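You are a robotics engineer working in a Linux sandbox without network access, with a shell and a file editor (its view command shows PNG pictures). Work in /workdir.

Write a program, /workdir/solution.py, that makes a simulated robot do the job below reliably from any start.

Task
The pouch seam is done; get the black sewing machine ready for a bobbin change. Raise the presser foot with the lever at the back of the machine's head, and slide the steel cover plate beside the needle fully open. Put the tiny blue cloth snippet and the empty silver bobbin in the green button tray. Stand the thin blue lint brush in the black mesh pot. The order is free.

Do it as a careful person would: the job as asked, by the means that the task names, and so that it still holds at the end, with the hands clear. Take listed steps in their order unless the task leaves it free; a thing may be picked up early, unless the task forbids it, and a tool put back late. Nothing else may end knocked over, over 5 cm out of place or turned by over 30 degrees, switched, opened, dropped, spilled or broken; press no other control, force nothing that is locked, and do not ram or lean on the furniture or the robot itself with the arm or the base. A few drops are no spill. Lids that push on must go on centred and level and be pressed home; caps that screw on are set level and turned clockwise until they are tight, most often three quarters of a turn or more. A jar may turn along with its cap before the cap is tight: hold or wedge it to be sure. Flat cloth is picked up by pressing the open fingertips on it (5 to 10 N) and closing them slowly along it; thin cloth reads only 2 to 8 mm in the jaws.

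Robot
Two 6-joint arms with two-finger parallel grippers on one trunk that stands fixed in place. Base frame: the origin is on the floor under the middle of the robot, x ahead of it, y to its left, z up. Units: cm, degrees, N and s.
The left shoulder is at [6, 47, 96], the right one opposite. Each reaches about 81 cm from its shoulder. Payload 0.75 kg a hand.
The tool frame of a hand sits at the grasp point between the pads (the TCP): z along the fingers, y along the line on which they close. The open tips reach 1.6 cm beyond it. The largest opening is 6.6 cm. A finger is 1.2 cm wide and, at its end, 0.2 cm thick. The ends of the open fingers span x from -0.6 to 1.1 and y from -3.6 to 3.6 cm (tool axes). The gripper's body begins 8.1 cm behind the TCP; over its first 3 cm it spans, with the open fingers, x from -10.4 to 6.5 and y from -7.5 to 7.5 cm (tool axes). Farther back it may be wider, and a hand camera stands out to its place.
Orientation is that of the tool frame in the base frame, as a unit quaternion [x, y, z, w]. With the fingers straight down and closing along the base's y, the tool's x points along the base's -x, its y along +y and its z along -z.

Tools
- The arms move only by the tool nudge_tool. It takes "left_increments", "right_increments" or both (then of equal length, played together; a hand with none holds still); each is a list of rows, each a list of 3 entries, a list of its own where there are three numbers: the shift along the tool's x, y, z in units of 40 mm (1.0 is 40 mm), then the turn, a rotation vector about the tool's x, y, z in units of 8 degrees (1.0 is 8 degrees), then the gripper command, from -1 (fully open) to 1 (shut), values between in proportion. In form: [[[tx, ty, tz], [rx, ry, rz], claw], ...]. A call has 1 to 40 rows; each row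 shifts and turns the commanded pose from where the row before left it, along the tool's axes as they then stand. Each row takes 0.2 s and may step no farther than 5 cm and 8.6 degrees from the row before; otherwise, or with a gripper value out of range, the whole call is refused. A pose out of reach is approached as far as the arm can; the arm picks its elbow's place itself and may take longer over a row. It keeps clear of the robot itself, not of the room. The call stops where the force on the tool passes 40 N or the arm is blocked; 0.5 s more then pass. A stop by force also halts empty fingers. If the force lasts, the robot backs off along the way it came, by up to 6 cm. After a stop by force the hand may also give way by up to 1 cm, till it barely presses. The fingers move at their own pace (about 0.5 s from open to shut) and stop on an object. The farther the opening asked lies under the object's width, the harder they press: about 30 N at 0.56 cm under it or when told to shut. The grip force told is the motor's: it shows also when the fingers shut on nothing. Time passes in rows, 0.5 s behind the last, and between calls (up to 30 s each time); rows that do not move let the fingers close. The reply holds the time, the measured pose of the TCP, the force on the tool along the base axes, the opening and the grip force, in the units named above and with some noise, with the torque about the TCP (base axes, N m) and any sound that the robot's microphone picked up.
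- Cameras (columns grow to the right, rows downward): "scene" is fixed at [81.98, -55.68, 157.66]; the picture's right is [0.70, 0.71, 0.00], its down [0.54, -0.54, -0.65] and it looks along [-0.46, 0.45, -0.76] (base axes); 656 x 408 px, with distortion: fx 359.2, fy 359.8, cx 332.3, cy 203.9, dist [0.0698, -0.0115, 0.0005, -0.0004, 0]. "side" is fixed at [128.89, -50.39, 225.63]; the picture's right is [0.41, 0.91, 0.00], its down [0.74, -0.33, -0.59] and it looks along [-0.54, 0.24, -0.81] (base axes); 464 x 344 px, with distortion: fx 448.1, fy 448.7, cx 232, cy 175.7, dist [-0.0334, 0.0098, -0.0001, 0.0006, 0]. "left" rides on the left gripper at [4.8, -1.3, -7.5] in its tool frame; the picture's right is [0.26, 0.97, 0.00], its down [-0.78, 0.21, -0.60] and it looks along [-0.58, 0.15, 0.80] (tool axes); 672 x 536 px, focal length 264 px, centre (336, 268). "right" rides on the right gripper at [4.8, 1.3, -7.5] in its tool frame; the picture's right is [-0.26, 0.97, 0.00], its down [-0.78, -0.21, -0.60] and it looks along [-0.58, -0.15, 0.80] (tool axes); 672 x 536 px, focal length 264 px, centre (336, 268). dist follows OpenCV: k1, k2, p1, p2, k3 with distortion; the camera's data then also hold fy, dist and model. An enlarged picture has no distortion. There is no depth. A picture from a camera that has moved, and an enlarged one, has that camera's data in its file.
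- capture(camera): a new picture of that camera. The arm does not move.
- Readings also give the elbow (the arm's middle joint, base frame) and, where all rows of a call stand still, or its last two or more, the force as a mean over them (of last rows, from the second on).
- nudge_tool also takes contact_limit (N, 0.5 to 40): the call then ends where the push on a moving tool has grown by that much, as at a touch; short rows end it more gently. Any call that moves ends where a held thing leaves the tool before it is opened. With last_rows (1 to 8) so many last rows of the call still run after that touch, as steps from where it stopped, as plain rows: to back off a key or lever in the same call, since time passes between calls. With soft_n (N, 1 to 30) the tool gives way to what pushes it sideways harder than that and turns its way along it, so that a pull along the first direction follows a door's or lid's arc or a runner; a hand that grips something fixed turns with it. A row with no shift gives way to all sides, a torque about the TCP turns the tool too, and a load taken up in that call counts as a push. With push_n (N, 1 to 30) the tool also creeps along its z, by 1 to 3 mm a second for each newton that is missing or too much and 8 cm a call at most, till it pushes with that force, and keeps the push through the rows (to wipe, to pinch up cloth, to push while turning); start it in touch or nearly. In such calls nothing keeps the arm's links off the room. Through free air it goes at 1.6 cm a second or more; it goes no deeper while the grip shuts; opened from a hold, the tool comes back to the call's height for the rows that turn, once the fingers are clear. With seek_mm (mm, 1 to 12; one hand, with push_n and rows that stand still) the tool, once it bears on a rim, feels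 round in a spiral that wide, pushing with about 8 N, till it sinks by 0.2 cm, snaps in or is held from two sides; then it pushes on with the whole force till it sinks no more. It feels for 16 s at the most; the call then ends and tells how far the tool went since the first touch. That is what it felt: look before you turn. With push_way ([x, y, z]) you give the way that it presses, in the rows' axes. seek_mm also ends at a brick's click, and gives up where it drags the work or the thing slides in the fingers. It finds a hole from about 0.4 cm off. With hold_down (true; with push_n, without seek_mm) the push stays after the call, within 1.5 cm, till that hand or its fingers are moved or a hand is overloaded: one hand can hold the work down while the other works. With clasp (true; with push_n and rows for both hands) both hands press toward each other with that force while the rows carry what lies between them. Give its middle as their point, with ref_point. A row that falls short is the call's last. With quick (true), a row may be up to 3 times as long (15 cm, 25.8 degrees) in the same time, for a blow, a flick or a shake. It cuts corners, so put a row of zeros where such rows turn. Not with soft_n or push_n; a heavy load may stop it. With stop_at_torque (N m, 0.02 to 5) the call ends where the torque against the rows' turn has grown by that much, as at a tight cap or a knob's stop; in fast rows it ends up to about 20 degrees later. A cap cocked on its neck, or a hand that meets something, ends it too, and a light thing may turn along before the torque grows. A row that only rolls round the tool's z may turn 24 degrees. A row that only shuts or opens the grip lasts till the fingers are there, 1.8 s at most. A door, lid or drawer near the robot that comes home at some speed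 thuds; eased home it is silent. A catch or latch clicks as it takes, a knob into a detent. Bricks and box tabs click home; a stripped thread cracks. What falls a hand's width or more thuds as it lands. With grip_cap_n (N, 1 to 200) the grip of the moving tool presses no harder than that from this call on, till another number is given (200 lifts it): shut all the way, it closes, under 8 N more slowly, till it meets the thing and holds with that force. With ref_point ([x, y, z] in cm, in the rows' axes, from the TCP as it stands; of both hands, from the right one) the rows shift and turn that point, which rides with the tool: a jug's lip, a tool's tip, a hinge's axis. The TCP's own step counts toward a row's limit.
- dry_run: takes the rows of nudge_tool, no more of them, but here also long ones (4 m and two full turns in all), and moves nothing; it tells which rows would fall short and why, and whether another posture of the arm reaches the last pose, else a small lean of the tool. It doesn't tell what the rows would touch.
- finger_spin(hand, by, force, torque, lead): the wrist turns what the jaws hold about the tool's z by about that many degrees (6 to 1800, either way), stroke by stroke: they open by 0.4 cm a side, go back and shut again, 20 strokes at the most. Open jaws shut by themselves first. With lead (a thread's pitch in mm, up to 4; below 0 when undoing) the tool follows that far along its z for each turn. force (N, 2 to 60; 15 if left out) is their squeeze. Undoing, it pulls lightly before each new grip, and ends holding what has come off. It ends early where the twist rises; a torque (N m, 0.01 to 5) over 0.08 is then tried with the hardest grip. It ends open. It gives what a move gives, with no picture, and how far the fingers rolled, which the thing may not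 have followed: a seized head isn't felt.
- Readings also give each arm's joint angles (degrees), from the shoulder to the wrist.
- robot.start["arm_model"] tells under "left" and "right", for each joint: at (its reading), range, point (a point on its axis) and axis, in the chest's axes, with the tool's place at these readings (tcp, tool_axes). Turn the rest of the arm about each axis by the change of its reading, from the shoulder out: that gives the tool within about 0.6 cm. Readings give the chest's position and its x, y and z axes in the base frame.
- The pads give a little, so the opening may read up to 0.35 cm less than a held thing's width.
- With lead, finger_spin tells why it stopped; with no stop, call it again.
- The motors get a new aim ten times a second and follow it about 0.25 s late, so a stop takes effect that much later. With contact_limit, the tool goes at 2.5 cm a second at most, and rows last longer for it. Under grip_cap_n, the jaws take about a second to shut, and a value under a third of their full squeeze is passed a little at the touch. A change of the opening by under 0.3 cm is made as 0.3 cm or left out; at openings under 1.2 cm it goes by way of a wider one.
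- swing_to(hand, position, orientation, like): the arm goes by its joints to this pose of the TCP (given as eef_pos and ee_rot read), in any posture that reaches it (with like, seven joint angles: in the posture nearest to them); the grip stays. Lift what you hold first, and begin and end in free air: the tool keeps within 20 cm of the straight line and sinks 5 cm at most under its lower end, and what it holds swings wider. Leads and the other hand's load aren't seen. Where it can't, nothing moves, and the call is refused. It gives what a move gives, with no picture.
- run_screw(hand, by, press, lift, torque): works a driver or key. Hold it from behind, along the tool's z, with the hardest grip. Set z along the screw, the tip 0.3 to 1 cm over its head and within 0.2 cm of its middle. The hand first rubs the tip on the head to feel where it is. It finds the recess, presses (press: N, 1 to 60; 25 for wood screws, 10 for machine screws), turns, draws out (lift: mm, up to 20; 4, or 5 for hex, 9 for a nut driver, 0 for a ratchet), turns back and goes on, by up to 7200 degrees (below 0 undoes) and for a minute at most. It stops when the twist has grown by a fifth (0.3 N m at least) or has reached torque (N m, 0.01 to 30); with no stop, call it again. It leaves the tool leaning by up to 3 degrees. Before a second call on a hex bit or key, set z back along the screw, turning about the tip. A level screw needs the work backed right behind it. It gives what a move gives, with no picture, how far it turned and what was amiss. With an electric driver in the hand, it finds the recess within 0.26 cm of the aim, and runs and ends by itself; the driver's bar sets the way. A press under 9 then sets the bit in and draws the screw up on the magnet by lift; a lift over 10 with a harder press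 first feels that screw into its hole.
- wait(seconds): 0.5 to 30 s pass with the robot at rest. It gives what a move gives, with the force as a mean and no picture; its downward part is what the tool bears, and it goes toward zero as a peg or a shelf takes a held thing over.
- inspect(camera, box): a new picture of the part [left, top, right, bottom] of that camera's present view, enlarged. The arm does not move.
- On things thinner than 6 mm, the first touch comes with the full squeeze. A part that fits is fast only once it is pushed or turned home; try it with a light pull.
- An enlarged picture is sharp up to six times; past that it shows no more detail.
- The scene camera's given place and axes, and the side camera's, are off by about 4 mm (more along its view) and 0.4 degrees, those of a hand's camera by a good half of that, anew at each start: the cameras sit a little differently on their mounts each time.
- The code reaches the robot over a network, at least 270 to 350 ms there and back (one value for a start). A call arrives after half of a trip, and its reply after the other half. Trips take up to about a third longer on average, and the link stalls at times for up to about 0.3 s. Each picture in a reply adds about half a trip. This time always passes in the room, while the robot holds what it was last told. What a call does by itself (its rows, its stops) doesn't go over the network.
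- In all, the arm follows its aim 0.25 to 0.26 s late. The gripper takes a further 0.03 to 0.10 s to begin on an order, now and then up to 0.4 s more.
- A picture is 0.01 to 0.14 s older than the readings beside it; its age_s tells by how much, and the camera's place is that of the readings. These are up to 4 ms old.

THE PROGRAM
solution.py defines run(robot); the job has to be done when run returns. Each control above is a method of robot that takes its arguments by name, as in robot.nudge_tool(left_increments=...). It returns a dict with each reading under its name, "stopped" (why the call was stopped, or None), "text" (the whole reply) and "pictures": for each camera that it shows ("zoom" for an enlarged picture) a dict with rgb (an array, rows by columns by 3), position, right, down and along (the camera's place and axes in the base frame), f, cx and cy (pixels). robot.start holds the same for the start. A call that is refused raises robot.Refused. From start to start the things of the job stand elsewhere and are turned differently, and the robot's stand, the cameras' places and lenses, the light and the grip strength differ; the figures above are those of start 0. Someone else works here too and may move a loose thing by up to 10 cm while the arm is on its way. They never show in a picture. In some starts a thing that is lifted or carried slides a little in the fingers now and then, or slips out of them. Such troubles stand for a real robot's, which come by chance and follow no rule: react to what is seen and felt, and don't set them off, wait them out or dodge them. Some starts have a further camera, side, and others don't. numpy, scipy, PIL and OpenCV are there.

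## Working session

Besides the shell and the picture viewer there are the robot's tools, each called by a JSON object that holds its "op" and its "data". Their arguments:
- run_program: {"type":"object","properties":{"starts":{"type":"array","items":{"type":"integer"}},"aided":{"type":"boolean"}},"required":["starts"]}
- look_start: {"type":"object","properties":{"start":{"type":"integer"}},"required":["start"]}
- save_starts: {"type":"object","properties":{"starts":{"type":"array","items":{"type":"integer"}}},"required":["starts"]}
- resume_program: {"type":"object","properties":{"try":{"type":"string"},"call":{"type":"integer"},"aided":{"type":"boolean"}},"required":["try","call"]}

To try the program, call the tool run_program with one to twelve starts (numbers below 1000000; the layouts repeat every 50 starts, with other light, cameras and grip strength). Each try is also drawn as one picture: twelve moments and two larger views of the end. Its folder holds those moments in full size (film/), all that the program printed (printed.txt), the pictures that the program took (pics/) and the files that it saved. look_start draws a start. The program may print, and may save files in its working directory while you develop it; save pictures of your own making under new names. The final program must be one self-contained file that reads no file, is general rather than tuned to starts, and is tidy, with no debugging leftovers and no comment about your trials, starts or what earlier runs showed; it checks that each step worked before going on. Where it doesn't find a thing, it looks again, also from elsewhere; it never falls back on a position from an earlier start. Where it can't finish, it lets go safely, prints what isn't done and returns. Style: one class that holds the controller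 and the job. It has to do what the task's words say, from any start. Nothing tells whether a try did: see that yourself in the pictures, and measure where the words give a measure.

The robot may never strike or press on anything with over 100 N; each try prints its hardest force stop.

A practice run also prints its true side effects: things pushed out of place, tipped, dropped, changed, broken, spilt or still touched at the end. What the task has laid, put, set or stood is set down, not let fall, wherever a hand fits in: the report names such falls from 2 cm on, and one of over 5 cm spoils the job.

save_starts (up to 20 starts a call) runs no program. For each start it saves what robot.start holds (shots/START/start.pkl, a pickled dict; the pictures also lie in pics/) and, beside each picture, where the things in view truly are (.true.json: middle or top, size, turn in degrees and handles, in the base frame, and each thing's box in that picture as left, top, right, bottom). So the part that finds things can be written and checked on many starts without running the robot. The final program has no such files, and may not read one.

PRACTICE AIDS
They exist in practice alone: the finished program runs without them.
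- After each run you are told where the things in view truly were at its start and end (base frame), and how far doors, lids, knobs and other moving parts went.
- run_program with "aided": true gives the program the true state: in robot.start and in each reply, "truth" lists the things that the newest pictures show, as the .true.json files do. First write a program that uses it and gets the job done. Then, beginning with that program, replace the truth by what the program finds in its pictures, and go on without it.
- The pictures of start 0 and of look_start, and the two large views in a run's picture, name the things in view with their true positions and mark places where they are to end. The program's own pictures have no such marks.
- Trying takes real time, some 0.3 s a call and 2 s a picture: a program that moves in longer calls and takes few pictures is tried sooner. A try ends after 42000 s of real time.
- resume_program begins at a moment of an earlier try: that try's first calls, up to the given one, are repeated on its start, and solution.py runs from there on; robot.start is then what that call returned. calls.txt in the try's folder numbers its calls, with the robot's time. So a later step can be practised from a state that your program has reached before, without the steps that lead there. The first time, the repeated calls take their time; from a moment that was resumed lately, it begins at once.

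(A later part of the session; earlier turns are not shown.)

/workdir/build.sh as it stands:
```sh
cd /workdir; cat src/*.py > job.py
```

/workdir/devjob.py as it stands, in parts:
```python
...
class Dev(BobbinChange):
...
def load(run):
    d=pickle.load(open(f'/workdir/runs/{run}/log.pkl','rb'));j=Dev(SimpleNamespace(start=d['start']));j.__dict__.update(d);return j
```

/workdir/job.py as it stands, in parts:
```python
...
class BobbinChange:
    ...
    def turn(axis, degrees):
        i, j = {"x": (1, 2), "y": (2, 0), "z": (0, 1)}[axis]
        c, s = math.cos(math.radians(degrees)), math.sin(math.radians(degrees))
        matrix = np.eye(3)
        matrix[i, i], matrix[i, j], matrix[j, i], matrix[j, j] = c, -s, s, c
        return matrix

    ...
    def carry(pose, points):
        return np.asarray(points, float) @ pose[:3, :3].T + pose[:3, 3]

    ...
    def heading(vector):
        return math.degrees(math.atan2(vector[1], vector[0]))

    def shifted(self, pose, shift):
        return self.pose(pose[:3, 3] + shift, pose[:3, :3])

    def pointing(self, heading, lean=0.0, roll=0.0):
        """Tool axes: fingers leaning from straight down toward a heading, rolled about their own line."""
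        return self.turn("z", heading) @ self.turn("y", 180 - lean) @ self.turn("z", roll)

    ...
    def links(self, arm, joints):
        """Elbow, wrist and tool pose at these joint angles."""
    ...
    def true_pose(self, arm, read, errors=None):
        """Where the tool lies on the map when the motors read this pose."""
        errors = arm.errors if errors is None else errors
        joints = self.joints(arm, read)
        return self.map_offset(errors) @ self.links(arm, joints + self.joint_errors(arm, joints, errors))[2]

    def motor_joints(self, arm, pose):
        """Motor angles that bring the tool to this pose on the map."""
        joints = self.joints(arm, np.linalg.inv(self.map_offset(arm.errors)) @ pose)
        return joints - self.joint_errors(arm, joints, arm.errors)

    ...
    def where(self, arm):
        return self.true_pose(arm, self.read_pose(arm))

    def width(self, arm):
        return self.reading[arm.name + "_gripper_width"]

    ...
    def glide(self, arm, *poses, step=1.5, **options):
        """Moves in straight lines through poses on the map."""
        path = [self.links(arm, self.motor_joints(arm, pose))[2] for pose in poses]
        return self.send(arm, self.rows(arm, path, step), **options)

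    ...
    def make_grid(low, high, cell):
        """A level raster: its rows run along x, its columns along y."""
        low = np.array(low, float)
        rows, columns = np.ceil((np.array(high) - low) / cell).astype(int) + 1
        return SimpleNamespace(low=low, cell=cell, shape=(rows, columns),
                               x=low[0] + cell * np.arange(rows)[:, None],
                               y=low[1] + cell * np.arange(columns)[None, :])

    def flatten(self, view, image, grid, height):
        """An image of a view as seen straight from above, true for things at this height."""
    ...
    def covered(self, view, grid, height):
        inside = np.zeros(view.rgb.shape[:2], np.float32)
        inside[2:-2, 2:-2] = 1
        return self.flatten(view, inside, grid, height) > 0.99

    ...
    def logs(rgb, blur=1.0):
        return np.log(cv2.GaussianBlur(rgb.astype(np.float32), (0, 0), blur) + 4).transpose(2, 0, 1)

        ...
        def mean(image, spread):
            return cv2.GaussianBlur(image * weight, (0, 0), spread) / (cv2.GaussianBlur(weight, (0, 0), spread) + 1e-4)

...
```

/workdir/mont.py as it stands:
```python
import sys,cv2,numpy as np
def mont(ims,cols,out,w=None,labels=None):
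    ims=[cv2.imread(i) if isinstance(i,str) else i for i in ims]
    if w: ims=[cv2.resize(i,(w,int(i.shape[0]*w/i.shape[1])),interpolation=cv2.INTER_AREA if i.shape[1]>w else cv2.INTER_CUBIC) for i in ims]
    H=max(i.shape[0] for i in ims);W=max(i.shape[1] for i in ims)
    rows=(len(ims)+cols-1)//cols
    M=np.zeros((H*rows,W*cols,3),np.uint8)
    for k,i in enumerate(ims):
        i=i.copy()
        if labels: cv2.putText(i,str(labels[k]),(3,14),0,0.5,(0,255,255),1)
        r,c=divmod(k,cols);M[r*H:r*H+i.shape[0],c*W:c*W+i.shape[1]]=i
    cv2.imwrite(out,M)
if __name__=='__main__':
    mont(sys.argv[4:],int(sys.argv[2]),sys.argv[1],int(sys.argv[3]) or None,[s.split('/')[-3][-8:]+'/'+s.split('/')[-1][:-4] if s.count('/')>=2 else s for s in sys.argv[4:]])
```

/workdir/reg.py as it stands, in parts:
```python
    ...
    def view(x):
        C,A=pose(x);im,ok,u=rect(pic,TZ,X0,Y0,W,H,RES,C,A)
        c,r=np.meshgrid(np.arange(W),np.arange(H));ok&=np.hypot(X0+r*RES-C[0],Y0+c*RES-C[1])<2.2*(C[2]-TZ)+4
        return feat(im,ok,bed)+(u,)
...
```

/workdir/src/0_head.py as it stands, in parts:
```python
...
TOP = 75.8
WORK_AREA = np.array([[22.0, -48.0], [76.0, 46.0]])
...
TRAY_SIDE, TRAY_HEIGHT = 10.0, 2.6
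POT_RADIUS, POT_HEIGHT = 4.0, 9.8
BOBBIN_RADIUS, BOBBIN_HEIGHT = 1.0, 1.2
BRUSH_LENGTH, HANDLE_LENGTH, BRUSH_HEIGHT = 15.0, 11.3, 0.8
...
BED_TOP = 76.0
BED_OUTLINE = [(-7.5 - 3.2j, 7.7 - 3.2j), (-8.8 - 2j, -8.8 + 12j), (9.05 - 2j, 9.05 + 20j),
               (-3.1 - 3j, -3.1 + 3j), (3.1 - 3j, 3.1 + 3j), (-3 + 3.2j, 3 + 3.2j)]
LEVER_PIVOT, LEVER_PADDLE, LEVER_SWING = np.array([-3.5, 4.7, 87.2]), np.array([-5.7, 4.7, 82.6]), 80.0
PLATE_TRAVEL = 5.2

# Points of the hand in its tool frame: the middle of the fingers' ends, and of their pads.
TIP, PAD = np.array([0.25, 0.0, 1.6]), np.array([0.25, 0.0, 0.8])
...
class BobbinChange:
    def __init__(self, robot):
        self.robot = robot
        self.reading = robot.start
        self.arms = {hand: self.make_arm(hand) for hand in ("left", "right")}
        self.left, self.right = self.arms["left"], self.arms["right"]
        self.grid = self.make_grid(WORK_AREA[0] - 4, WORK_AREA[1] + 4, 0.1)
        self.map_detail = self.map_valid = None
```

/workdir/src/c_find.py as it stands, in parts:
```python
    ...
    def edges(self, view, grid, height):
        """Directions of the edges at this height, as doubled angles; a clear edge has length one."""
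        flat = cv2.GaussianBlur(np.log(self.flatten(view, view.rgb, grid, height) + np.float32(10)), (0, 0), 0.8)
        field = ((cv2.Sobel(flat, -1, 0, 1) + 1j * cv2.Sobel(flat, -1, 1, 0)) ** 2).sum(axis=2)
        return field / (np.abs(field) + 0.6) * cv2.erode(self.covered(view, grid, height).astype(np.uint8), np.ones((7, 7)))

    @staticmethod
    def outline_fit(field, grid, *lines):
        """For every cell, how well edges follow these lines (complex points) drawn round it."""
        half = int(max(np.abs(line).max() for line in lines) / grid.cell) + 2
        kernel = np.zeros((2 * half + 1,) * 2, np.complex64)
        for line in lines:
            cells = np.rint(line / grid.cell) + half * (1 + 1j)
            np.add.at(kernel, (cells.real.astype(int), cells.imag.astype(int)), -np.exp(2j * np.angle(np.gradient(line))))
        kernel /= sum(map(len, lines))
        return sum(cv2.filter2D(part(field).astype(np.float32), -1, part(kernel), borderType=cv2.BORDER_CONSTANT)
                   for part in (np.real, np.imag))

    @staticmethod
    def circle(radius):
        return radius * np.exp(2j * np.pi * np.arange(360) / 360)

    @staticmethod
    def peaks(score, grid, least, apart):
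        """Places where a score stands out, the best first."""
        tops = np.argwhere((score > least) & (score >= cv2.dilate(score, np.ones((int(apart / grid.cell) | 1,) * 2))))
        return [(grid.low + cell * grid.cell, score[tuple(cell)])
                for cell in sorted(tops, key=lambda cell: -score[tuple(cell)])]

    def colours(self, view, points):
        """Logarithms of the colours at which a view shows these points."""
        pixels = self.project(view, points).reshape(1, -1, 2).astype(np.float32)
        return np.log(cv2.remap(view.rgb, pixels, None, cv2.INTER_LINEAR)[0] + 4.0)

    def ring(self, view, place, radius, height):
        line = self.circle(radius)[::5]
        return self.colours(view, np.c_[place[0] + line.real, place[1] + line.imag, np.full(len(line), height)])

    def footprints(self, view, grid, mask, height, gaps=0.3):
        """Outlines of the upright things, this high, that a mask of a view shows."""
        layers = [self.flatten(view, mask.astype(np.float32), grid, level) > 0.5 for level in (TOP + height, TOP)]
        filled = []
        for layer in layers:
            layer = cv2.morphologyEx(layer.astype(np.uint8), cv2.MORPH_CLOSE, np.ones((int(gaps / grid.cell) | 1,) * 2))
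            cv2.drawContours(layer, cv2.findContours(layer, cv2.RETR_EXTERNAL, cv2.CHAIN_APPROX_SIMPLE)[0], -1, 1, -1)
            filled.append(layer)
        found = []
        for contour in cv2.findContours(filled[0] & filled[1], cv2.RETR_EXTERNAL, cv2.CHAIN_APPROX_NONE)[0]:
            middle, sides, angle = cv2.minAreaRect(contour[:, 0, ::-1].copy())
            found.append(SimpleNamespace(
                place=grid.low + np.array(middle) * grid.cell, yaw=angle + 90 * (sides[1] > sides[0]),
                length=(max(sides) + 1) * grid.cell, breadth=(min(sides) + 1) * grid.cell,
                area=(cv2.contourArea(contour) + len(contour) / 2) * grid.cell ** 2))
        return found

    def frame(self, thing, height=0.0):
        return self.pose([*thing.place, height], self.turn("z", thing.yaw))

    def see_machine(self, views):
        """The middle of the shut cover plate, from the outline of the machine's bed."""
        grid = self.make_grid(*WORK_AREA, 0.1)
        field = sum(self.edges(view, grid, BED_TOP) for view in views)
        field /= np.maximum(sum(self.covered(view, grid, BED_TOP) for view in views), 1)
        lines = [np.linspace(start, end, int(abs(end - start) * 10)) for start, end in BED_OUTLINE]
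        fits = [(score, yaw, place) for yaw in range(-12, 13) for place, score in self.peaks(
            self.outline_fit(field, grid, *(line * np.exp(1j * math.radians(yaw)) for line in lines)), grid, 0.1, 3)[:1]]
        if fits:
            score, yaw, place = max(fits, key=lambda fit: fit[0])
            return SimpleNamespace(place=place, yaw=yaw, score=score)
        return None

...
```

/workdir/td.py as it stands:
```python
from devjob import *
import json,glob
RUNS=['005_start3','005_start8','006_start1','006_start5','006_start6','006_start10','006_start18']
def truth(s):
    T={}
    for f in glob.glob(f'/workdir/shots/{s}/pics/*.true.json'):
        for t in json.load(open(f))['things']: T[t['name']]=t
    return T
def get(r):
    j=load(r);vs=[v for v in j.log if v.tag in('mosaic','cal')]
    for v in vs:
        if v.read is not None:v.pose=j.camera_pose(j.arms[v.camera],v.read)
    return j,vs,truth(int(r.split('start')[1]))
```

View /workdir/v/a.png

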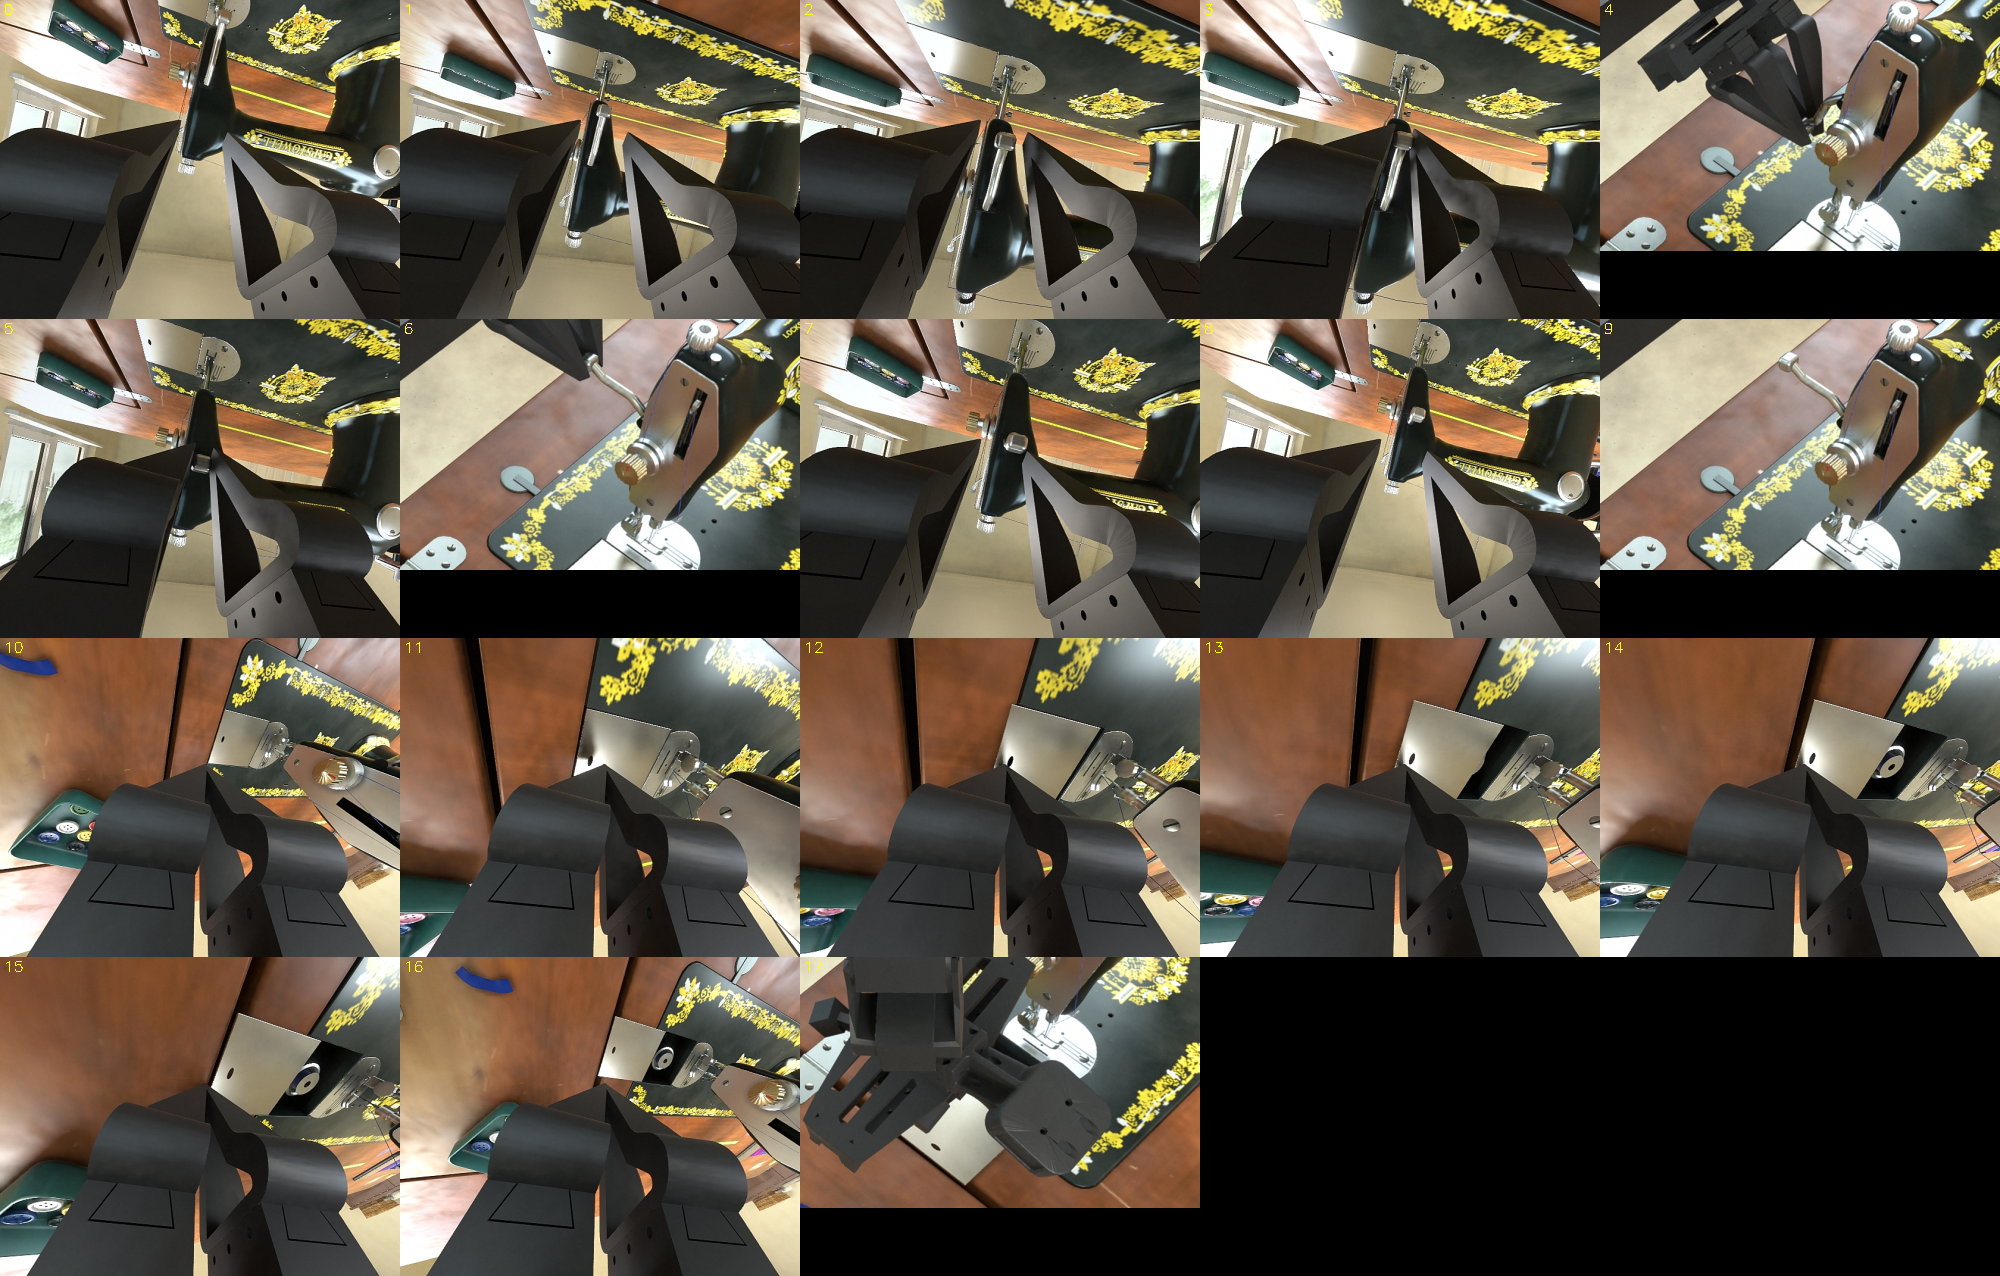

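View /workdir/runs/007_start1/film.png

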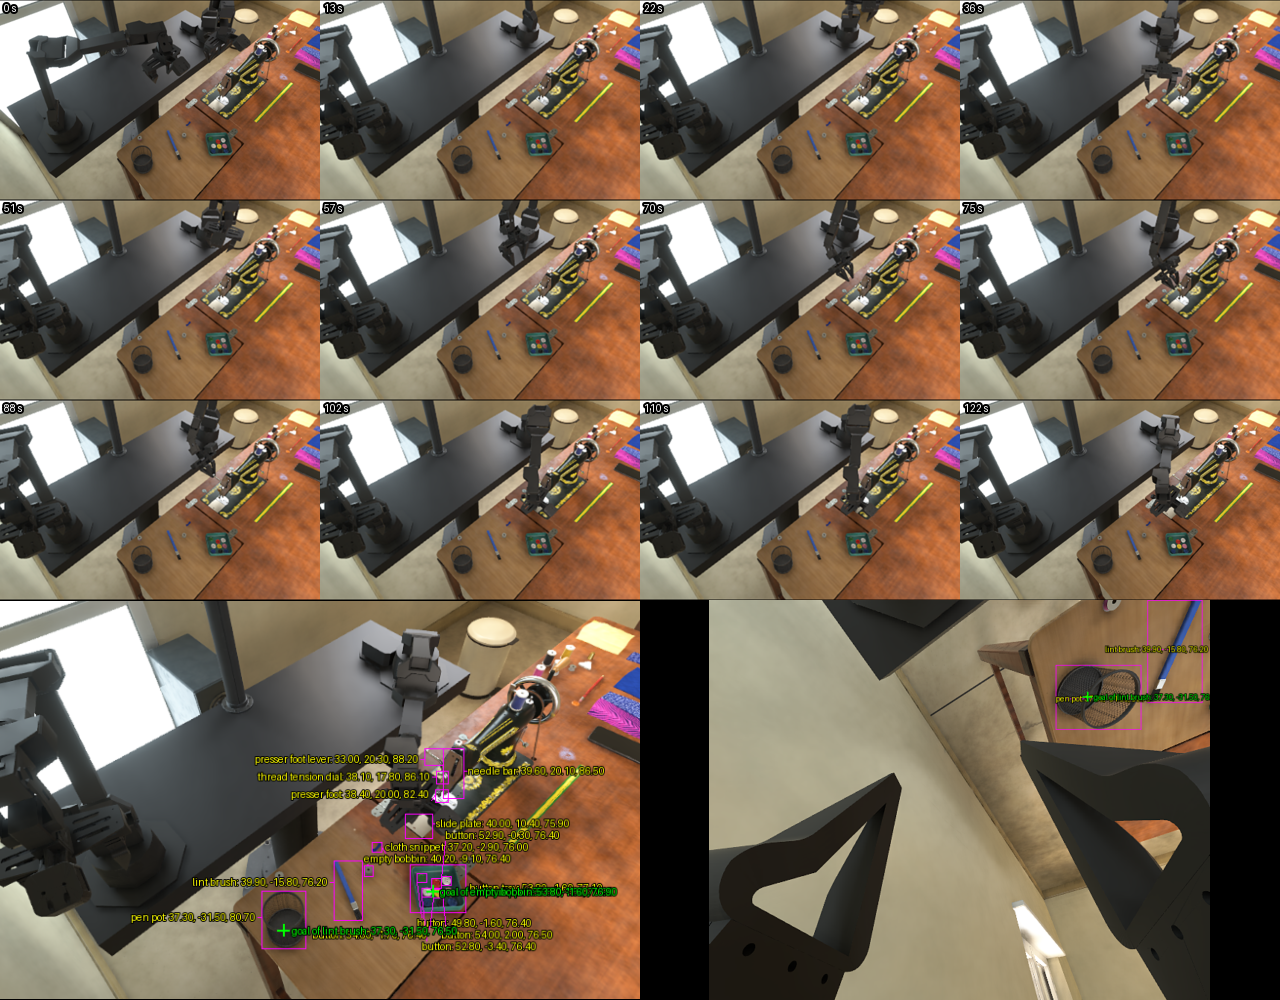

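```bash
cd /workdir
cat > src/d_plan.py <<'E'

    # ------------------------------------------------------------ planning

    def hand_points(self, arm, opening):
        """Points that fill the hand's shape, in its tool frame."""
        half, cube = opening / 2, arm.mount[1, 3]
        parts = [((-8.1, -3.4, 3.4, -7.8, 7.8), (-12, -3.4, 3.4, -7.8, 7.8)),
                 ((-12, -3.6, 3.6, -3.6, 3.6), (-23, -3.6, 3.6, -3.6, 3.6)),
                 ((-8, -10.6, -5, -2.6, 2.6), (-14.5, -10.6, -5, -2.6, 2.6)),
                 ((-7.1, 4.2, 6, cube - 1, cube + 1), (-9, 4.2, 6.6, cube - 1, cube + 1))]
        for side in (1, -1):
            cuts = [(z, low, high, side * half, side * (half + thick))
                    for z, low, high, thick in ((1.6, -0.45, 0.9, 0.25), (-4, -2.5, 2.9, 2.6), (-8, -3, 3, 4))]
            parts += zip(cuts, cuts[1:])
        points = []
        for front, back in parts:
            for z, x0, x1, y0, y1 in np.linspace(front, back, 8 if front[0] > 0 else 4):
                points += [(x, y, z) for x in np.linspace(x0, x1, 4)
                           for y in np.linspace(y0, y1, 2 + int(abs(y1 - y0) / 2.2))]
        return np.array(points)

    def solids(self, but=()):
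        """What stands about, as upright shapes: frame, half sides, rounding, top, and whether hollow."""
        solids = [(np.eye(4), (20, 62), 0, 83.5, False), (self.pose([0, -82, 0]), (200, 20), 0, 300, False)]
        for name, thing in self.things.items():
            if name not in but:
                solids += [(self.frame(thing) @ self.pose([*middle, 0]), *shape) for middle, *shape in SHAPES[name]]
        return solids

    def clearance(self, pose, points, solids):
        """The least distance of a hand's points from the solids and, but for the fingertips, from the table."""
        places = self.carry(pose, points)
        least = places[points[:, 2] < -2, 2].min(initial=np.inf) - TOP
        for frame, half, rounding, top, hollow in solids:
            beyond = np.abs((places[:, :2] - frame[:2, 3]) @ frame[:2, :2]) - half
            aside = np.hypot(*np.maximum(beyond, 0).T) + np.minimum(beyond.max(axis=1), 0) - rounding
            if hollow:
                aside = np.abs(aside + 0.15) - 0.15
            above = places[:, 2] - top
            gaps = np.hypot(np.maximum(aside, 0), np.maximum(above, 0)) + np.minimum(np.maximum(aside, above), 0)
            least = min(least, gaps.min())
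        return least

    def strain(self, arm, *poses):
        """How awkward these poses are for the arm; endless if one can't be held well."""
        worst = 0.0
        for pose in poses:
            span = np.linalg.norm(pose[:3, 3] - arm.palm * pose[:3, 2] - arm.shoulder)
            if not 21 < span < LONGEST_SPAN:
                return math.inf
            joints = self.motor_joints(arm, pose)
            room = np.minimum(joints - arm.limits[:, 0], arm.limits[:, 1] - joints).min()
            if min(room - 5, joints[4] - 16, 140 - abs(joints[3])) < 0:
                return math.inf
            worst = max(worst, max(0, span - 53) ** 2 / 16 + max(0, 1 - room / 20) + max(0, 2 - joints[4] / 15)
                        + (joints[3] / 140) ** 2 / 2 + (joints[5] / 175) ** 2 / 4)
        return worst

    def best(self, arm, options, points, solids, least, ample=2.0):
        """Of options with a pose and a cost, the cheapest that the arm holds well with room to spare."""
        rated = [(option.cost + self.strain(arm, option.pose, self.shifted(option.pose, [0, 0, 3])), option)
                 for option in options]
        choice, lowest = None, math.inf
        for cost, option in sorted(rated, key=lambda pair: pair[0]):
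            if cost >= lowest:
                break
            room = self.clearance(option.pose, points, solids)
            cost += 2 * max(0, ample - room) ** 2
            if room >= least and cost < lowest:
                choice, lowest = SimpleNamespace(**{**vars(option), "cost": cost, "room": room}), cost
        return choice

    def crossing(self, arm, start, goal):
        """Poses from one to another, evenly in the joints and in height."""
        first, last = self.motor_joints(arm, start), self.motor_joints(arm, goal)
        count = 1 + int(max(np.abs(last - first).max() / 6, np.linalg.norm(goal[:3, 3] - start[:3, 3]) / 2))
        path = []
        for share in np.linspace(0, 1, count + 1):
            pose = self.true_pose(arm, self.links(arm, first + share * (last - first))[2])
            pose[2, 3] = start[2, 3] + share * (goal[2, 3] - start[2, 3])
            path.append(pose)
        return path[:-1] + [goal]

    def route(self, arm, start, goal, points, solids):
        """The lowest way up, across and down that keeps well clear of everything."""
        def raised(pose):
            lifts = [self.shifted(pose, [0, 0, lift]) for lift in (0, 1.5, 3, 5, 8, 12, 17, 24)]
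            return [lifted for lifted in lifts if self.clearance(lifted, points, solids) > 2]

        def within(pose):
            return np.linalg.norm(pose[:3, 3] - arm.palm * pose[:3, 2] - arm.shoulder) < LONGEST_SPAN + 1

        ends = [(first, last) for first in filter(within, raised(start)) for last in filter(within, raised(goal))]
        for first, last in sorted(ends, key=lambda pair: pair[0][2, 3] + pair[1][2, 3] + abs(pair[0][2, 3] - pair[1][2, 3]) / 4):
            path = self.crossing(arm, first, last)
            if all(within(pose) and self.clearance(pose, points, solids) > 1.8 for pose in path):
                return path
        return None

    def travel(self, arm, goal, load=None):
        """Brings the hand, and the points of a thing it holds, to a pose; False if it didn't get there."""
        points = self.hand_points(arm, max(arm.opening, self.width(arm)))
        points = points if load is None else np.r_[points, load]
        solids, start = self.solids(), self.where(arm)
        paths = [self.route(arm, start, goal, points, solids)]
        if paths[0] is None:
            way = self.stance(arm, *WAYPOINT[arm.name])
            paths = [self.route(arm, *leg, points, solids) for leg in ((start, way), (way, goal))]
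        if any(path is None for path in paths):
            return False
        step = 3.5 if load is None else 2.0
        for path in paths:
            for leg in (path[:1], path[1:]):
                if np.abs(leg[-1] - self.where(arm)).max() > 0.2 and not self.glide(arm, *leg, step=step):
                    return False
        return np.allclose(paths[-1][-1], goal) or self.glide(arm, goal, step=1.5)

    def stance(self, arm, place, *angles):
        return self.pose(place, self.pointing(*angles))

    def bearing(self, arm, place):
        return self.heading(np.subtract(place[:2], arm.shoulder[:2]))
E
python3 - <<'E'
s=open('/workdir/src/0_head.py').read()
s=s.replace('''# Points of the hand''','''# Upright shapes to keep clear of: middle, half sides, rounding, top, and whether hollow.
SHAPES = {
    "machine": [((0, 5.5), (3.6, 4.2), 0, 96.5, False), ((-6, 4.7), (3, 0.6), 0, 89.3, False),
                ((0, 24), (5, 16), 0, 100, False)],
    "tray": [((0, 0), (4.1, 4.1), 1.0, TOP + TRAY_HEIGHT, True)],
    "pot": [((0, 0), (0, 0), POT_RADIUS, TOP + POT_HEIGHT, True)],
    "brush": [((0, 0), (BRUSH_LENGTH / 2, 0.7), 0, TOP + BRUSH_HEIGHT, False)],
    "standing brush": [((0, 0), (0, 0), 6.5, TOP + BRUSH_LENGTH, False)],
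    "snippet": [((0, 0), (1.2, 0), 0.4, TOP + 0.4, False)],
    "bobbin": [((0, 0), (0, 0), BOBBIN_RADIUS, TOP + BOBBIN_HEIGHT, False)],
    "wound bobbin": [((0, 0), (0, 0), BOBBIN_RADIUS, TOP + BOBBIN_HEIGHT, False)],
}

# Farther than this from shoulder to wrist, an arm is too stretched to move and feel well.
LONGEST_SPAN = 58.0

# Stances of the hands, high over the table: place, heading and lean.
WAYPOINT = {"left": ([24, 22, 110], -50), "right": ([32, -28, 106], 30)}

# Points of the hand''')
s=s.replace('''        self.map_detail = self.map_valid = None
''','''        self.map_detail = self.map_valid = None
        self.things = {}
''')
open('/workdir/src/0_head.py','w').write(s)
E
sh build.sh
cat > tp.py <<'E'
from td import *
def layout(s):
    T=truth(s);j=Dev(SimpleNamespace(start=pickle.load(open(f'shots/{s}/start.pkl','rb'))))
    for n,k in(('slide plate','machine'),('button tray','tray'),('pen pot','pot'),('lint brush','brush'),('cloth snippet','snippet'),('empty bobbin','bobbin'),('pink bobbin','wound bobbin')):
        if n in T:j.things[k]=SimpleNamespace(place=np.array(T[n]['centre'][:2]),yaw=T[n].get('yaw',90 if k=='snippet' else 0))
    return j
E
python3 - <<'E'
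from tp import *
def grasp(j,place,axes,gap=0.2):
    p=j.pose([*place,0],axes)@j.pose([-0.25,0,-1.1])
    low=j.carry(p,[[-.4,0,1.6],[.85,0,1.6]])[:,2].min()
    return j.shifted(p,[0,0,TOP+gap-low])
for s in range(20):
    j=layout(s);R=j.right;t=time.time()
    b=j.things['brush'];B=j.frame(b,TOP+.4)@j.pose([-7.5,0,0]);pot=j.things['pot']
    pts=j.hand_points(R,3.0);sol=j.solids(['brush'])
    res=[]
    for lean in range(-10,51,10):
      for roll in(0,180):
        for d in(10.5,12.1):
            G=grasp(j,j.carry(B,[d,0,0])[:2],j.pointing(b.yaw+180,lean,roll))
            g=j.best(R,[SimpleNamespace(pose=G,cost=0)],pts,sol,0.3,1.0)
            if not g:continue
            H=np.linalg.inv(B)@G
            opts=[]
            for psi in range(0,360,15):
                for tau in(-10,0,10,20,28):
                    Pz=j.pose([*pot.place,0],j.turn('z',psi)@j.turn('y',-90-tau))@j.pose([-4.7,0,0]);Pz[2,3]=TOP+.9
                    if j.strain(R,j.shifted(Pz@H,[0,0,11]))<9: opts.append(SimpleNamespace(pose=Pz@H,cost=abs(tau-15)/30,tau=tau,psi=psi))
            o=j.best(R,opts,pts,sol,0.8)
            if o:res.append((round(g.cost+o.cost,1),lean,roll,d,o.tau,o.psi,round(g.room,1),round(o.room,1)))
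    print(s,len(res),[tuple(map(float,r)) for r in sorted(res)[:2]],round(time.time()-t,1))
E
```

```text
0 18 [(0.6, 40.0, 180.0, 12.1, 10.0, 300.0, 1.0, 2.3), (0.7, 40.0, 0.0, 12.1, 10.0, 300.0, 2.3, 2.2)] 0.8
1 17 [(0.5, 20.0, 180.0, 12.1, 10.0, 120.0, 3.4, 1.8), (0.6, 20.0, 0.0, 12.1, 10.0, 120.0, 3.5, 1.7)] 1.4
2 18 [(0.5, 30.0, 0.0, 12.1, 10.0, 300.0, 2.3, 2.1), (0.5, 30.0, 180.0, 12.1, 10.0, 300.0, 2.3, 2.1)] 1.1
3 15 [(0.4, 30.0, 0.0, 12.1, 10.0, 300.0, 2.9, 2.1), (0.5, 20.0, 0.0, 12.1, 10.0, 120.0, 3.5, 1.7)] 1.3
4 5 [(0.6, 20.0, 0.0, 12.1, 10.0, 300.0, 2.5, 1.7), (0.8, 10.0, 0.0, 12.1, 0.0, 300.0, 2.5, 1.7)] 0.5
5 18 [(0.6, 40.0, 180.0, 12.1, 10.0, 300.0, 1.0, 2.3), (0.7, 40.0, 0.0, 12.1, 10.0, 300.0, 2.3, 2.2)] 1.2
6 0 [] 0.0
7 0 [] 0.0
8 0 [] 0.0
9 18 [(0.5, 30.0, 0.0, 12.1, 10.0, 300.0, 2.9, 2.1), (0.5, 30.0, 180.0, 12.1, 10.0, 300.0, 2.9, 2.1)] 1.2
10 18 [(0.6, 40.0, 180.0, 12.1, 10.0, 120.0, 1.0, 2.3), (0.7, 40.0, 0.0, 12.1, 10.0, 120.0, 2.3, 2.2)] 1.3
11 8 [(0.4, 30.0, 0.0, 12.1, 10.0, 120.0, 1.1, 2.1), (0.6, 20.0, 0.0, 12.1, 10.0, 105.0, 2.0, 1.7)] 0.9
12 13 [(0.7, 20.0, 180.0, 12.1, 10.0, 75.0, 3.4, 1.8), (0.9, 10.0, 180.0, 12.1, 0.0, 75.0, 3.9, 1.8)] 0.7
13 10 [(0.5, 30.0, 0.0, 12.1, 10.0, 90.0, 1.8, 2.1), (0.7, 20.0, 0.0, 12.1, 10.0, 315.0, 3.5, 1.7)] 0.8
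14 0 [] 0.2
15 18 [(0.5, 30.0, 0.0, 12.1, 10.0, 120.0, 2.1, 2.1), (0.5, 30.0, 180.0, 12.1, 10.0, 120.0, 2.0, 2.1)] 1.5
16 9 [(0.5, 20.0, 0.0, 12.1, 10.0, 120.0, 1.2, 1.7), (0.8, 10.0, 0.0, 12.1, 0.0, 120.0, 2.9, 1.7)] 0.8
17 18 [(0.5, 30.0, 0.0, 12.1, 10.0, 75.0, 2.9, 2.1), (0.5, 30.0, 180.0, 12.1, 10.0, 75.0, 2.5, 2.1)] 0.9
18 5 [(1.5, 10.0, 180.0, 12.1, 0.0, 90.0, 2.5, 1.8), (1.7, 0.0, 180.0, 12.1, -10.0, 90.0, 2.7, 1.5)] 0.6
19 18 [(0.4, 30.0, 0.0, 12.1, 10.0, 285.0, 2.9, 2.1), (0.4, 40.0, 0.0, 12.1, 10.0, 120.0, 2.3, 2.2)] 1.5
```

```bash
cd /workdir; python3 - <<'E'
s=open('src/c_find.py').read()
a=s.index('    def footprints(');b=s.index('    def frame(')
s=s[:a]+'''    @staticmethod
    def patches(mask, grid):
        """Place, direction and size of each patch of a mask."""
        found = []
        for contour in cv2.findContours(mask.astype(np.uint8), cv2.RETR_EXTERNAL, cv2.CHAIN_APPROX_NONE)[0]:
            middle, sides, angle = cv2.minAreaRect(contour[:, 0, ::-1].copy())
            found.append(SimpleNamespace(
                place=grid.low + np.array(middle) * grid.cell, yaw=angle + 90 * (sides[1] > sides[0]),
                length=(max(sides) + 1) * grid.cell, breadth=(min(sides) + 1) * grid.cell,
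                area=(cv2.contourArea(contour) + len(contour) / 2) * grid.cell ** 2))
        return sorted(found, key=lambda patch: -patch.area)

    def footprint(self, view, grid, mask, height):
        """The part of the table on which the things of a view's mask stand, if they are this high."""
        layers = [self.flatten(view, mask.astype(np.float32), grid, level) > 0.5 for level in (TOP, TOP + height)]
        return cv2.morphologyEx((layers[0] & layers[1]).astype(np.uint8), cv2.MORPH_CLOSE, np.ones((3, 3)))

    def inside(self, place, name, half_sides):
        """Whether a place lies within a rectangle round a known thing."""
        if name not in self.things:
            return False
        thing = self.things[name]
        return bool((np.abs((place - thing.place) @ self.turn("z", thing.yaw)[:2, :2]) < half_sides).all())

'''+s[b:]
a=s.index('    def see_machine(')
s=s[:a]+'''    def turned_fit(self, field, grid, outline, yaws):
        """The place and turn at which an outline of straight pieces fits the edges best."""
        lines = [np.linspace(start, end, int(abs(end - start) * 10)) for start, end in outline]
        best = SimpleNamespace(score=0.0)
        for yaw in yaws:
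            score = self.outline_fit(field, grid, *(line * np.exp(1j * math.radians(yaw)) for line in lines))
            if score.max() > best.score:
                cell = np.array(np.unravel_index(score.argmax(), score.shape))
                best = SimpleNamespace(place=grid.low + cell * grid.cell, yaw=yaw, score=score.max())
        return best

    def see_machine(self, views):
        """The middle of the shut cover plate, from the outline of the machine's bed."""
        grid = self.make_grid(*WORK_AREA, 0.1)
        field = sum(self.edges(view, grid, BED_TOP) for view in views)
        field /= np.maximum(sum(self.covered(view, grid, BED_TOP) for view in views), 1)
        machine = self.turned_fit(field, grid, BED_OUTLINE + PLATE_OUTLINE, range(-10, 11))
        return machine if machine.score > 0.28 else None

    def see_tray(self, view, grid):
        red, green, blue = self.logs(view.rgb)
        teal = (green - red > 0.2) & (green - blue > -0.08) & (green - blue < 0.45) & (green > 3.0)
        patches = self.patches(self.footprint(view, grid, teal, TRAY_HEIGHT), grid)
        if not patches or patches[0].area < 8:
            return None
        near, rim = self.make_grid(patches[0].place - 10, patches[0].place + 10, 0.1), TOP + TRAY_HEIGHT
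        field = self.edges(view, near, rim) * (cv2.dilate(self.flatten(view, teal.astype(np.uint8), near, rim),
                                                          np.ones((5, 5))) > 0)
        sides = [((half - 4j) * 1j ** k, (half + 4j) * 1j ** k) for half in (TRAY_SIDE / 2, TRAY_SIDE / 2 - 0.3)
                 for k in range(4)]
        tray = self.turned_fit(field, near, sides, range(0, 90, 3))
        return tray if tray.score > 0.1 else None

    def see_pot(self, view, grid):
        rim = self.outline_fit(self.edges(view, grid, TOP + POT_HEIGHT), grid,
                               self.circle(POT_RADIUS), self.circle(POT_RADIUS - 0.3))
        foot = self.outline_fit(self.edges(view, grid, TOP + 0.3), grid, self.circle(POT_RADIUS))
        for place, score in self.peaks((rim + foot) / 2, grid, 0.33, 4):
            return SimpleNamespace(place=place, yaw=0.0, score=score)
        return None

    def blueness(self, rgb):
        red, green, blue = self.logs(rgb, 0.7)
        return (blue - red > 0.45) & (blue - green > 0.25) & (blue > 3.4)

    def see_brush(self, view, grid):
        """The brush by its blue handle; its yaw points to the bristles."""
        blue = self.footprint(view, grid, self.blueness(view.rgb), BRUSH_HEIGHT)
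        thick = cv2.morphologyEx(blue, cv2.MORPH_OPEN, cv2.getStructuringElement(cv2.MORPH_ELLIPSE, (7, 7)))
        for handle in self.patches(thick, grid):
            if abs(handle.length - HANDLE_LENGTH) > 0.9 or handle.breadth > 1.9:
                continue
            ends = []
            for yaw in (handle.yaw, handle.yaw + 180):
                way = self.turn("z", yaw)[:2, 0]
                ferrule, bristles = (
                    self.ring(view, handle.place + (HANDLE_LENGTH / 2 + beyond) * way, 0.3, TOP + 0.7).mean(axis=0)
                    for beyond in (0.8, 2.6))
                likeness = min(ferrule.mean() - bristles.mean(), 1) - np.ptp(ferrule) - np.ptp(bristles)
                ends.append(SimpleNamespace(place=handle.place + (BRUSH_LENGTH - HANDLE_LENGTH) / 2 * way, yaw=yaw,
                                            score=likeness))
            if abs(ends[0].score - ends[1].score) > 0.4:
                return max(ends, key=lambda end: end.score)
        return None

    def on_wood(self, view, place, radius):
        red, green, blue = self.ring(view, place, radius, TOP).T
        return ((red - blue > 0.08) & (red > green)).mean() > 0.45

    def see_snippet(self, view, grid):
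        blue = self.footprint(view, grid, self.blueness(view.rgb), 0.3)
        if "brush" in self.things:
            half = np.array([[1, 1], [1, -1], [-1, -1], [-1, 1]]) * [BRUSH_LENGTH / 2 + 0.3, 0.85]
            corners = self.carry(self.frame(self.things["brush"]), np.c_[half, np.zeros(4)])[:, :2]
            cv2.fillConvexPoly(blue, np.rint((corners - grid.low) / grid.cell)[:, ::-1].astype(np.int32), 0)
        for patch in self.patches(blue, grid):
            if (patch.length < 4.2 and patch.breadth > 0.45 and 0.5 < patch.area < 3.2
                    and not self.inside(patch.place, "tray", TRAY_SIDE / 2) and self.on_wood(view, patch.place, 2.2)):
                return patch
        return None

    def flanges(self, view, grid, height, least):
        """Places of discs with a hole in the middle, as big as a bobbin's."""
        field = self.edges(view, grid, height)
        score = np.minimum(self.outline_fit(field, grid, self.circle(BOBBIN_RADIUS)),
                           self.outline_fit(field, grid, self.circle(0.28)))
        return self.peaks(score, grid, least, 3.4)

    def see_bobbins(self, view, grid):
        """Bobbins on the table, each with the share of its side that shows thread; None if seen from straight above."""
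        found = []
        for place, score in self.flanges(view, grid, TOP + BOBBIN_HEIGHT, 0.58):
            if self.inside(place, "tray", TRAY_SIDE / 2) or self.inside(place - [0, 15], "machine", [13, 19]):
                continue
            way = view.pose[:3, 3] - [*place, TOP]
            red, green, blue = self.colours(view, [
                [*(place + 0.8 * self.turn("z", self.heading(way) + aside)[:2, 0]), TOP + height]
                for aside in range(-50, 51, 10) for height in (0.2, 0.35, 0.5, 0.65)]).T
            thread = ((red - green > 0.25) & (blue - green > 0.05)).mean()
            slanted = np.hypot(*way[:2]) > 0.4 * way[2]
            found.append(SimpleNamespace(place=place, yaw=0.0, score=score,
                                         thread=thread if slanted or thread > 0.2 else None))
        return found

    def note(self, view):
        """Takes in the loose things that a view shows, and gives their names."""
        front = self.things["machine"].place[1] + 9
        grid, seen = self.make_grid(WORK_AREA[0], [WORK_AREA[1, 0], front], 0.1), set()

        def record(name, thing):
            if thing is not None:
                seen.add(name)
                thing.view, known = view, self.things.get(name)
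                if known is None or view.read is not None or np.linalg.norm(thing.place - known.place) > 1.2:
                    self.things[name] = thing

        for name, see in (("tray", self.see_tray), ("pot", self.see_pot), ("brush", self.see_brush),
                          ("snippet", self.see_snippet)):
            record(name, see(view, grid))
        bobbins = self.see_bobbins(view, grid)
        for bobbin in bobbins:
            if (bobbin.thread or 0) > 0.2:
                record("wound bobbin", bobbin)
                if self.inside(bobbin.place, "bobbin", 1.3):
                    del self.things["bobbin"]
        empty = [bobbin for bobbin in bobbins
                 if (bobbin.thread or 0) <= 0.2 and not self.inside(bobbin.place, "wound bobbin", 1.3)]
        record("bobbin", min(empty, default=None, key=lambda bobbin: (
            not self.inside(bobbin.place, "bobbin", 1.3), bobbin.thread is None)))
        return seen
'''
open('src/c_find.py','w').write(s)
s=open('src/0_head.py').read()
s=s.replace('''BED_OUTLINE = [(-7.5 - 3.2j, 7.7 - 3.2j), (-8.8 - 2j, -8.8 + 12j), (9.05 - 2j, 9.05 + 20j),
               (-3.1 - 3j, -3.1 + 3j), (3.1 - 3j, 3.1 + 3j), (-3 + 3.2j, 3 + 3.2j)]
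''','''BED_OUTLINE = [(-7.5 - 3.2j, -3.3 - 3.2j), (3.3 - 3.2j, 7.7 - 3.2j), (-8.8 - 2j, -8.8 + 12j), (9.05 - 2j, 9.05 + 20j)]
PLATE_OUTLINE = [(-3 - 3.15j, 3 - 3.15j), (-3.1 - 3j, -3.1 + 3j), (3.1 - 3j, 3.1 + 3j), (-3 + 3.2j, 3 + 3.2j)]
''')
open('src/0_head.py','w').write(s)
E
sh build.sh; python3 - <<'E'
from td import *
for r in RUNS:
    j,vs,T=get(r);t=time.time();j.things={}
    m=j.see_machine(vs[:1]);j.things['machine']=m
    off=m.place-T['slide plate']['centre'][:2]
    g=j.make_grid(WORK_AREA[0],[76,m.place[1]+9],0.1);t=time.time();print(r,j.note(vs[0]),time.time()-t)
    for n,f in (('button tray',j.see_tray),('lint brush',j.see_brush),('cloth snippet',j.see_snippet),('empty bobbin',j.see_bobbins)):
        o=[]
        for v in vs:
            x=f(v,g);x=[] if x is None else x if isinstance(x,list) else [x]
            o.append('|'+' '.join(('%.1f'%np.linalg.norm(x.place-off-T[n]['centre'][:2]))+(':%.0f'%(100*x.score) if hasattr(x,'score') and n!='empty bobbin' else '')+('' if not hasattr(x,'thread') else '?' if x.thread is None else 't%d'%(x.thread*100)) for x in x))
        print('  ',n[-7:],''.join(o))
E
```

```text
005_start3 {'bobbin', 'snippet', 'tray', 'pot', 'wound bobbin'} 1.5808942317962646
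   on tray |0.1:63||0.2:35|0.3:36||0.4:51||0.3:63|0.2:71|0.2:66|0.2:66|0.2:54|0.1:66
   t brush |||0.2:73|0.2:73||||0.2:70||0.2:94|0.2:86||
   snippet |0.2|0.3||0.2||||0.3|0.2|0.2||18.4|0.1
    bobbin |30.5t100 0.4t0|30.5? 0.3t0|30.5?|30.5t38 0.3t0|0.4t0|0.2t0 30.5t97||30.5? 0.4t0||0.4t0|30.5t100|0.4t0|30.5t100
005_start8 {'bobbin', 'snippet', 'tray', 'pot', 'brush', 'wound bobbin'} 0.6167690753936768
   on tray |0.0:71|0.2:57||0.2:68|0.1:71|0.3:58||0.1:35|0.2:51|0.0:35|0.1:55|0.1:51|0.3:39
   t brush |0.2:87|0.0:52|0.2:56|||0.1:60|0.1:57|0.1:54|||||
   snippet |0.1||0.1|0.1||0.1||0.1|0.2|0.0|0.1||
    bobbin |0.0t0 24.4t68|0.0t0 24.3t81|0.0t0|0.1t0|0.0t0|0.1t0|24.3t100|0.1t0 24.2t100|0.1t0|0.1t0|24.3t100 0.0t0|0.1t0|24.3t95 0.1t0
006_start1 {'bobbin', 'snippet', 'tray', 'pot', 'brush', 'wound bobbin'} 0.709977388381958
   on tray |0.3:69|0.4:36|0.5:42|0.4:31|0.3:63|0.2:45||0.4:66||0.5:29|0.1:63||
   t brush |0.3:89|0.2:79||0.3:88||||0.4:79|||0.2:73||
   snippet |0.2|0.3||0.2||0.1||0.3|0.1|0.2|1.0||0.2
    bobbin |21.0t93 0.3t0|20.9?|0.3? 21.0t61|21.0t56 0.3t0||0.2t0||0.4?|0.2t0|0.2t0|21.0t100 0.2t0||21.1t100 0.4t0
006_start5 {'bobbin', 'snippet', 'tray', 'pot', 'brush', 'wound bobbin'} 0.8506414890289307
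   on tray |0.4:77|0.6:66||0.5:72|0.5:70|0.5:63|||||||
   t brush |0.2:88|0.3:67||0.3:73||||0.3:64|||||0.3:44
   snippet |0.2|||0.1||0.1||0.2|0.1|0.2|0.1||0.1
    bobbin |0.5t0 14.4t95|14.5? 0.5t0|0.5t0 14.4t95||||0.5t0 14.4t95|0.5t0|0.5t0||14.3t100||
006_start6 {'bobbin', 'snippet', 'tray', 'pot', 'brush', 'wound bobbin'} 0.7610859870910645
   on tray |1.9:66|0.3:29|0.5:39|0.5:28|0.3:63|0.5:41||0.3:67|0.3:55|0.3:32|0.3:75|0.4:68|0.4:67
   t brush |0.5:86|||0.4:80|0.2:65|||0.4:78|||||
   snippet |0.2|||0.1||0.2||0.1|0.1|0.1|0.1||0.2
    bobbin |21.3t97 0.4t0|21.3? 0.3t0|21.3t79 0.4t0|0.3t0|0.4t0|0.4t0|21.2t93|21.3t63 0.4t0|0.3t0|0.3t0|21.2t100 0.3t0||21.1t100
006_start10 {'bobbin', 'snippet', 'tray', 'pot', 'wound bobbin'} 1.410334825515747
   on tray |0.3:62|||||0.1:35||0.2:66|0.3:58||0.3:59|0.1:67|0.1:65
   t brush |||0.3:82|0.3:90||||0.3:83|||0.3:84||
   snippet |0.3|||0.2||||0.3|0.3|0.3|||0.4
    bobbin |28.3t100 0.3t0|28.3? 0.3t0|28.3? 0.2t0|28.3t34|0.2t0|0.2t0 28.2t70||0.3t0 28.2?|0.3t0|0.3t0|28.3t100 0.2t0|0.2t0|28.1t95
006_start18 {'bobbin', 'snippet', 'tray', 'pot', 'brush', 'wound bobbin'} 1.3021020889282227
   on tray |0.4:62|0.5:59||0.4:63|0.5:65|0.4:44||0.3:37|0.2:51|0.2:27|0.3:65||
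   t brush |0.3:81||0.4:86|||||0.4:78|||0.4:86||
   snippet |0.2||0.2|0.2||0.3||0.2|0.1|0.2|0.2|0.2|0.1
    bobbin |0.3t0 23.4t100|23.6?|23.6t70|0.3t0|0.3t0||23.5t90|23.6t52||0.3t0|23.5t100||23.7t100
```

```bash
cd /workdir; python3 - <<'E'
from td import *
from mont import mont
ims=[]
for r in RUNS:
    j,vs,T=get(r);j.things={}
    g=j.make_grid(*WORK_AREA,0.1)
    o=[]
    for v in vs:
        blue=j.footprint(v,g,j.blueness(v.rgb),BRUSH_HEIGHT)
        thick = cv2.morphologyEx(blue, cv2.MORPH_OPEN, cv2.getStructuringElement(cv2.MORPH_ELLIPSE, (7, 7)))
        o.append(' '.join('%.1fx%.1f(%.1f)'%(p.length,p.breadth,p.area/p.length) for p in j.patches(thick,g) if p.length>6 and p.breadth<3))
    print(r,'|'.join(o))
    for v in ([vs[0],vs[4]] if r in('006_start6','005_start3','006_start5','006_start10') else []):
        t=j.see_tray(v,g);c=T['button tray']['centre']
        n=j.make_grid(np.array(c[:2])-9,np.array(c[:2])+9,0.04);im=j.flatten(v,v.rgb,n,78.4)[...,::-1].copy()
        if t:
            P=j.carry(j.frame(t),[[5,5,0],[5,-5,0],[-5,-5,0],[-5,5,0]])[:,:2]
            cv2.polylines(im,[np.rint((P-n.low)/n.cell)[:,::-1].astype(np.int32)],True,(0,0,255))
        ims.append(im)
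mont(ims,4,'v/a.png')
E
```

```text
005_start3 9.9x0.9(0.7)||10.9x1.1(0.9)|10.9x0.9(0.7)||||10.8x1.1(0.9)|9.9x0.9(0.7)|10.6x1.0(0.8)|10.7x0.9(0.7)||
005_start8 10.8x1.0(0.8)|10.5x1.0(0.8)|10.7x1.1(0.8)||9.7x1.1(0.9)|10.9x0.9(0.7)|10.9x1.0(0.9)|10.8x1.1(0.9)|||||
006_start1 10.9x1.0(0.9)|11.0x0.9(0.7)|11.2x1.2(1.0)|11.0x1.0(0.8)||||11.1x1.1(1.0)|||11.1x0.9(0.7)||
006_start5 11.0x0.9(0.8)|10.7x1.1(0.9)|7.4x1.2(1.0)|10.6x1.1(0.9)||||10.9x1.1(0.9)||7.2x1.0(0.8)|10.9x1.0(0.8)||10.7x0.9(0.7)
006_start6 10.7x0.8(0.7)|8.8x0.9(0.7)||10.9x0.9(0.8)|10.6x1.0(0.9)|||10.8x1.1(1.0)||10.2x0.9(0.7)|||
006_start10 |9.2x1.1(0.9)|11.0x1.2(1.0)|10.9x1.1(0.9)||9.7x0.8(0.6)||11.1x1.2(1.0)|6.2x1.0(0.7)||10.8x1.0(0.8)||9.3x0.9(0.7)
006_start18 10.7x0.8(0.7)|8.8x1.0(0.8)|11.1x1.2(1.0)|10.9x0.9(0.8)||||11.0x1.2(0.9)|||11.0x0.9(0.8)||
```

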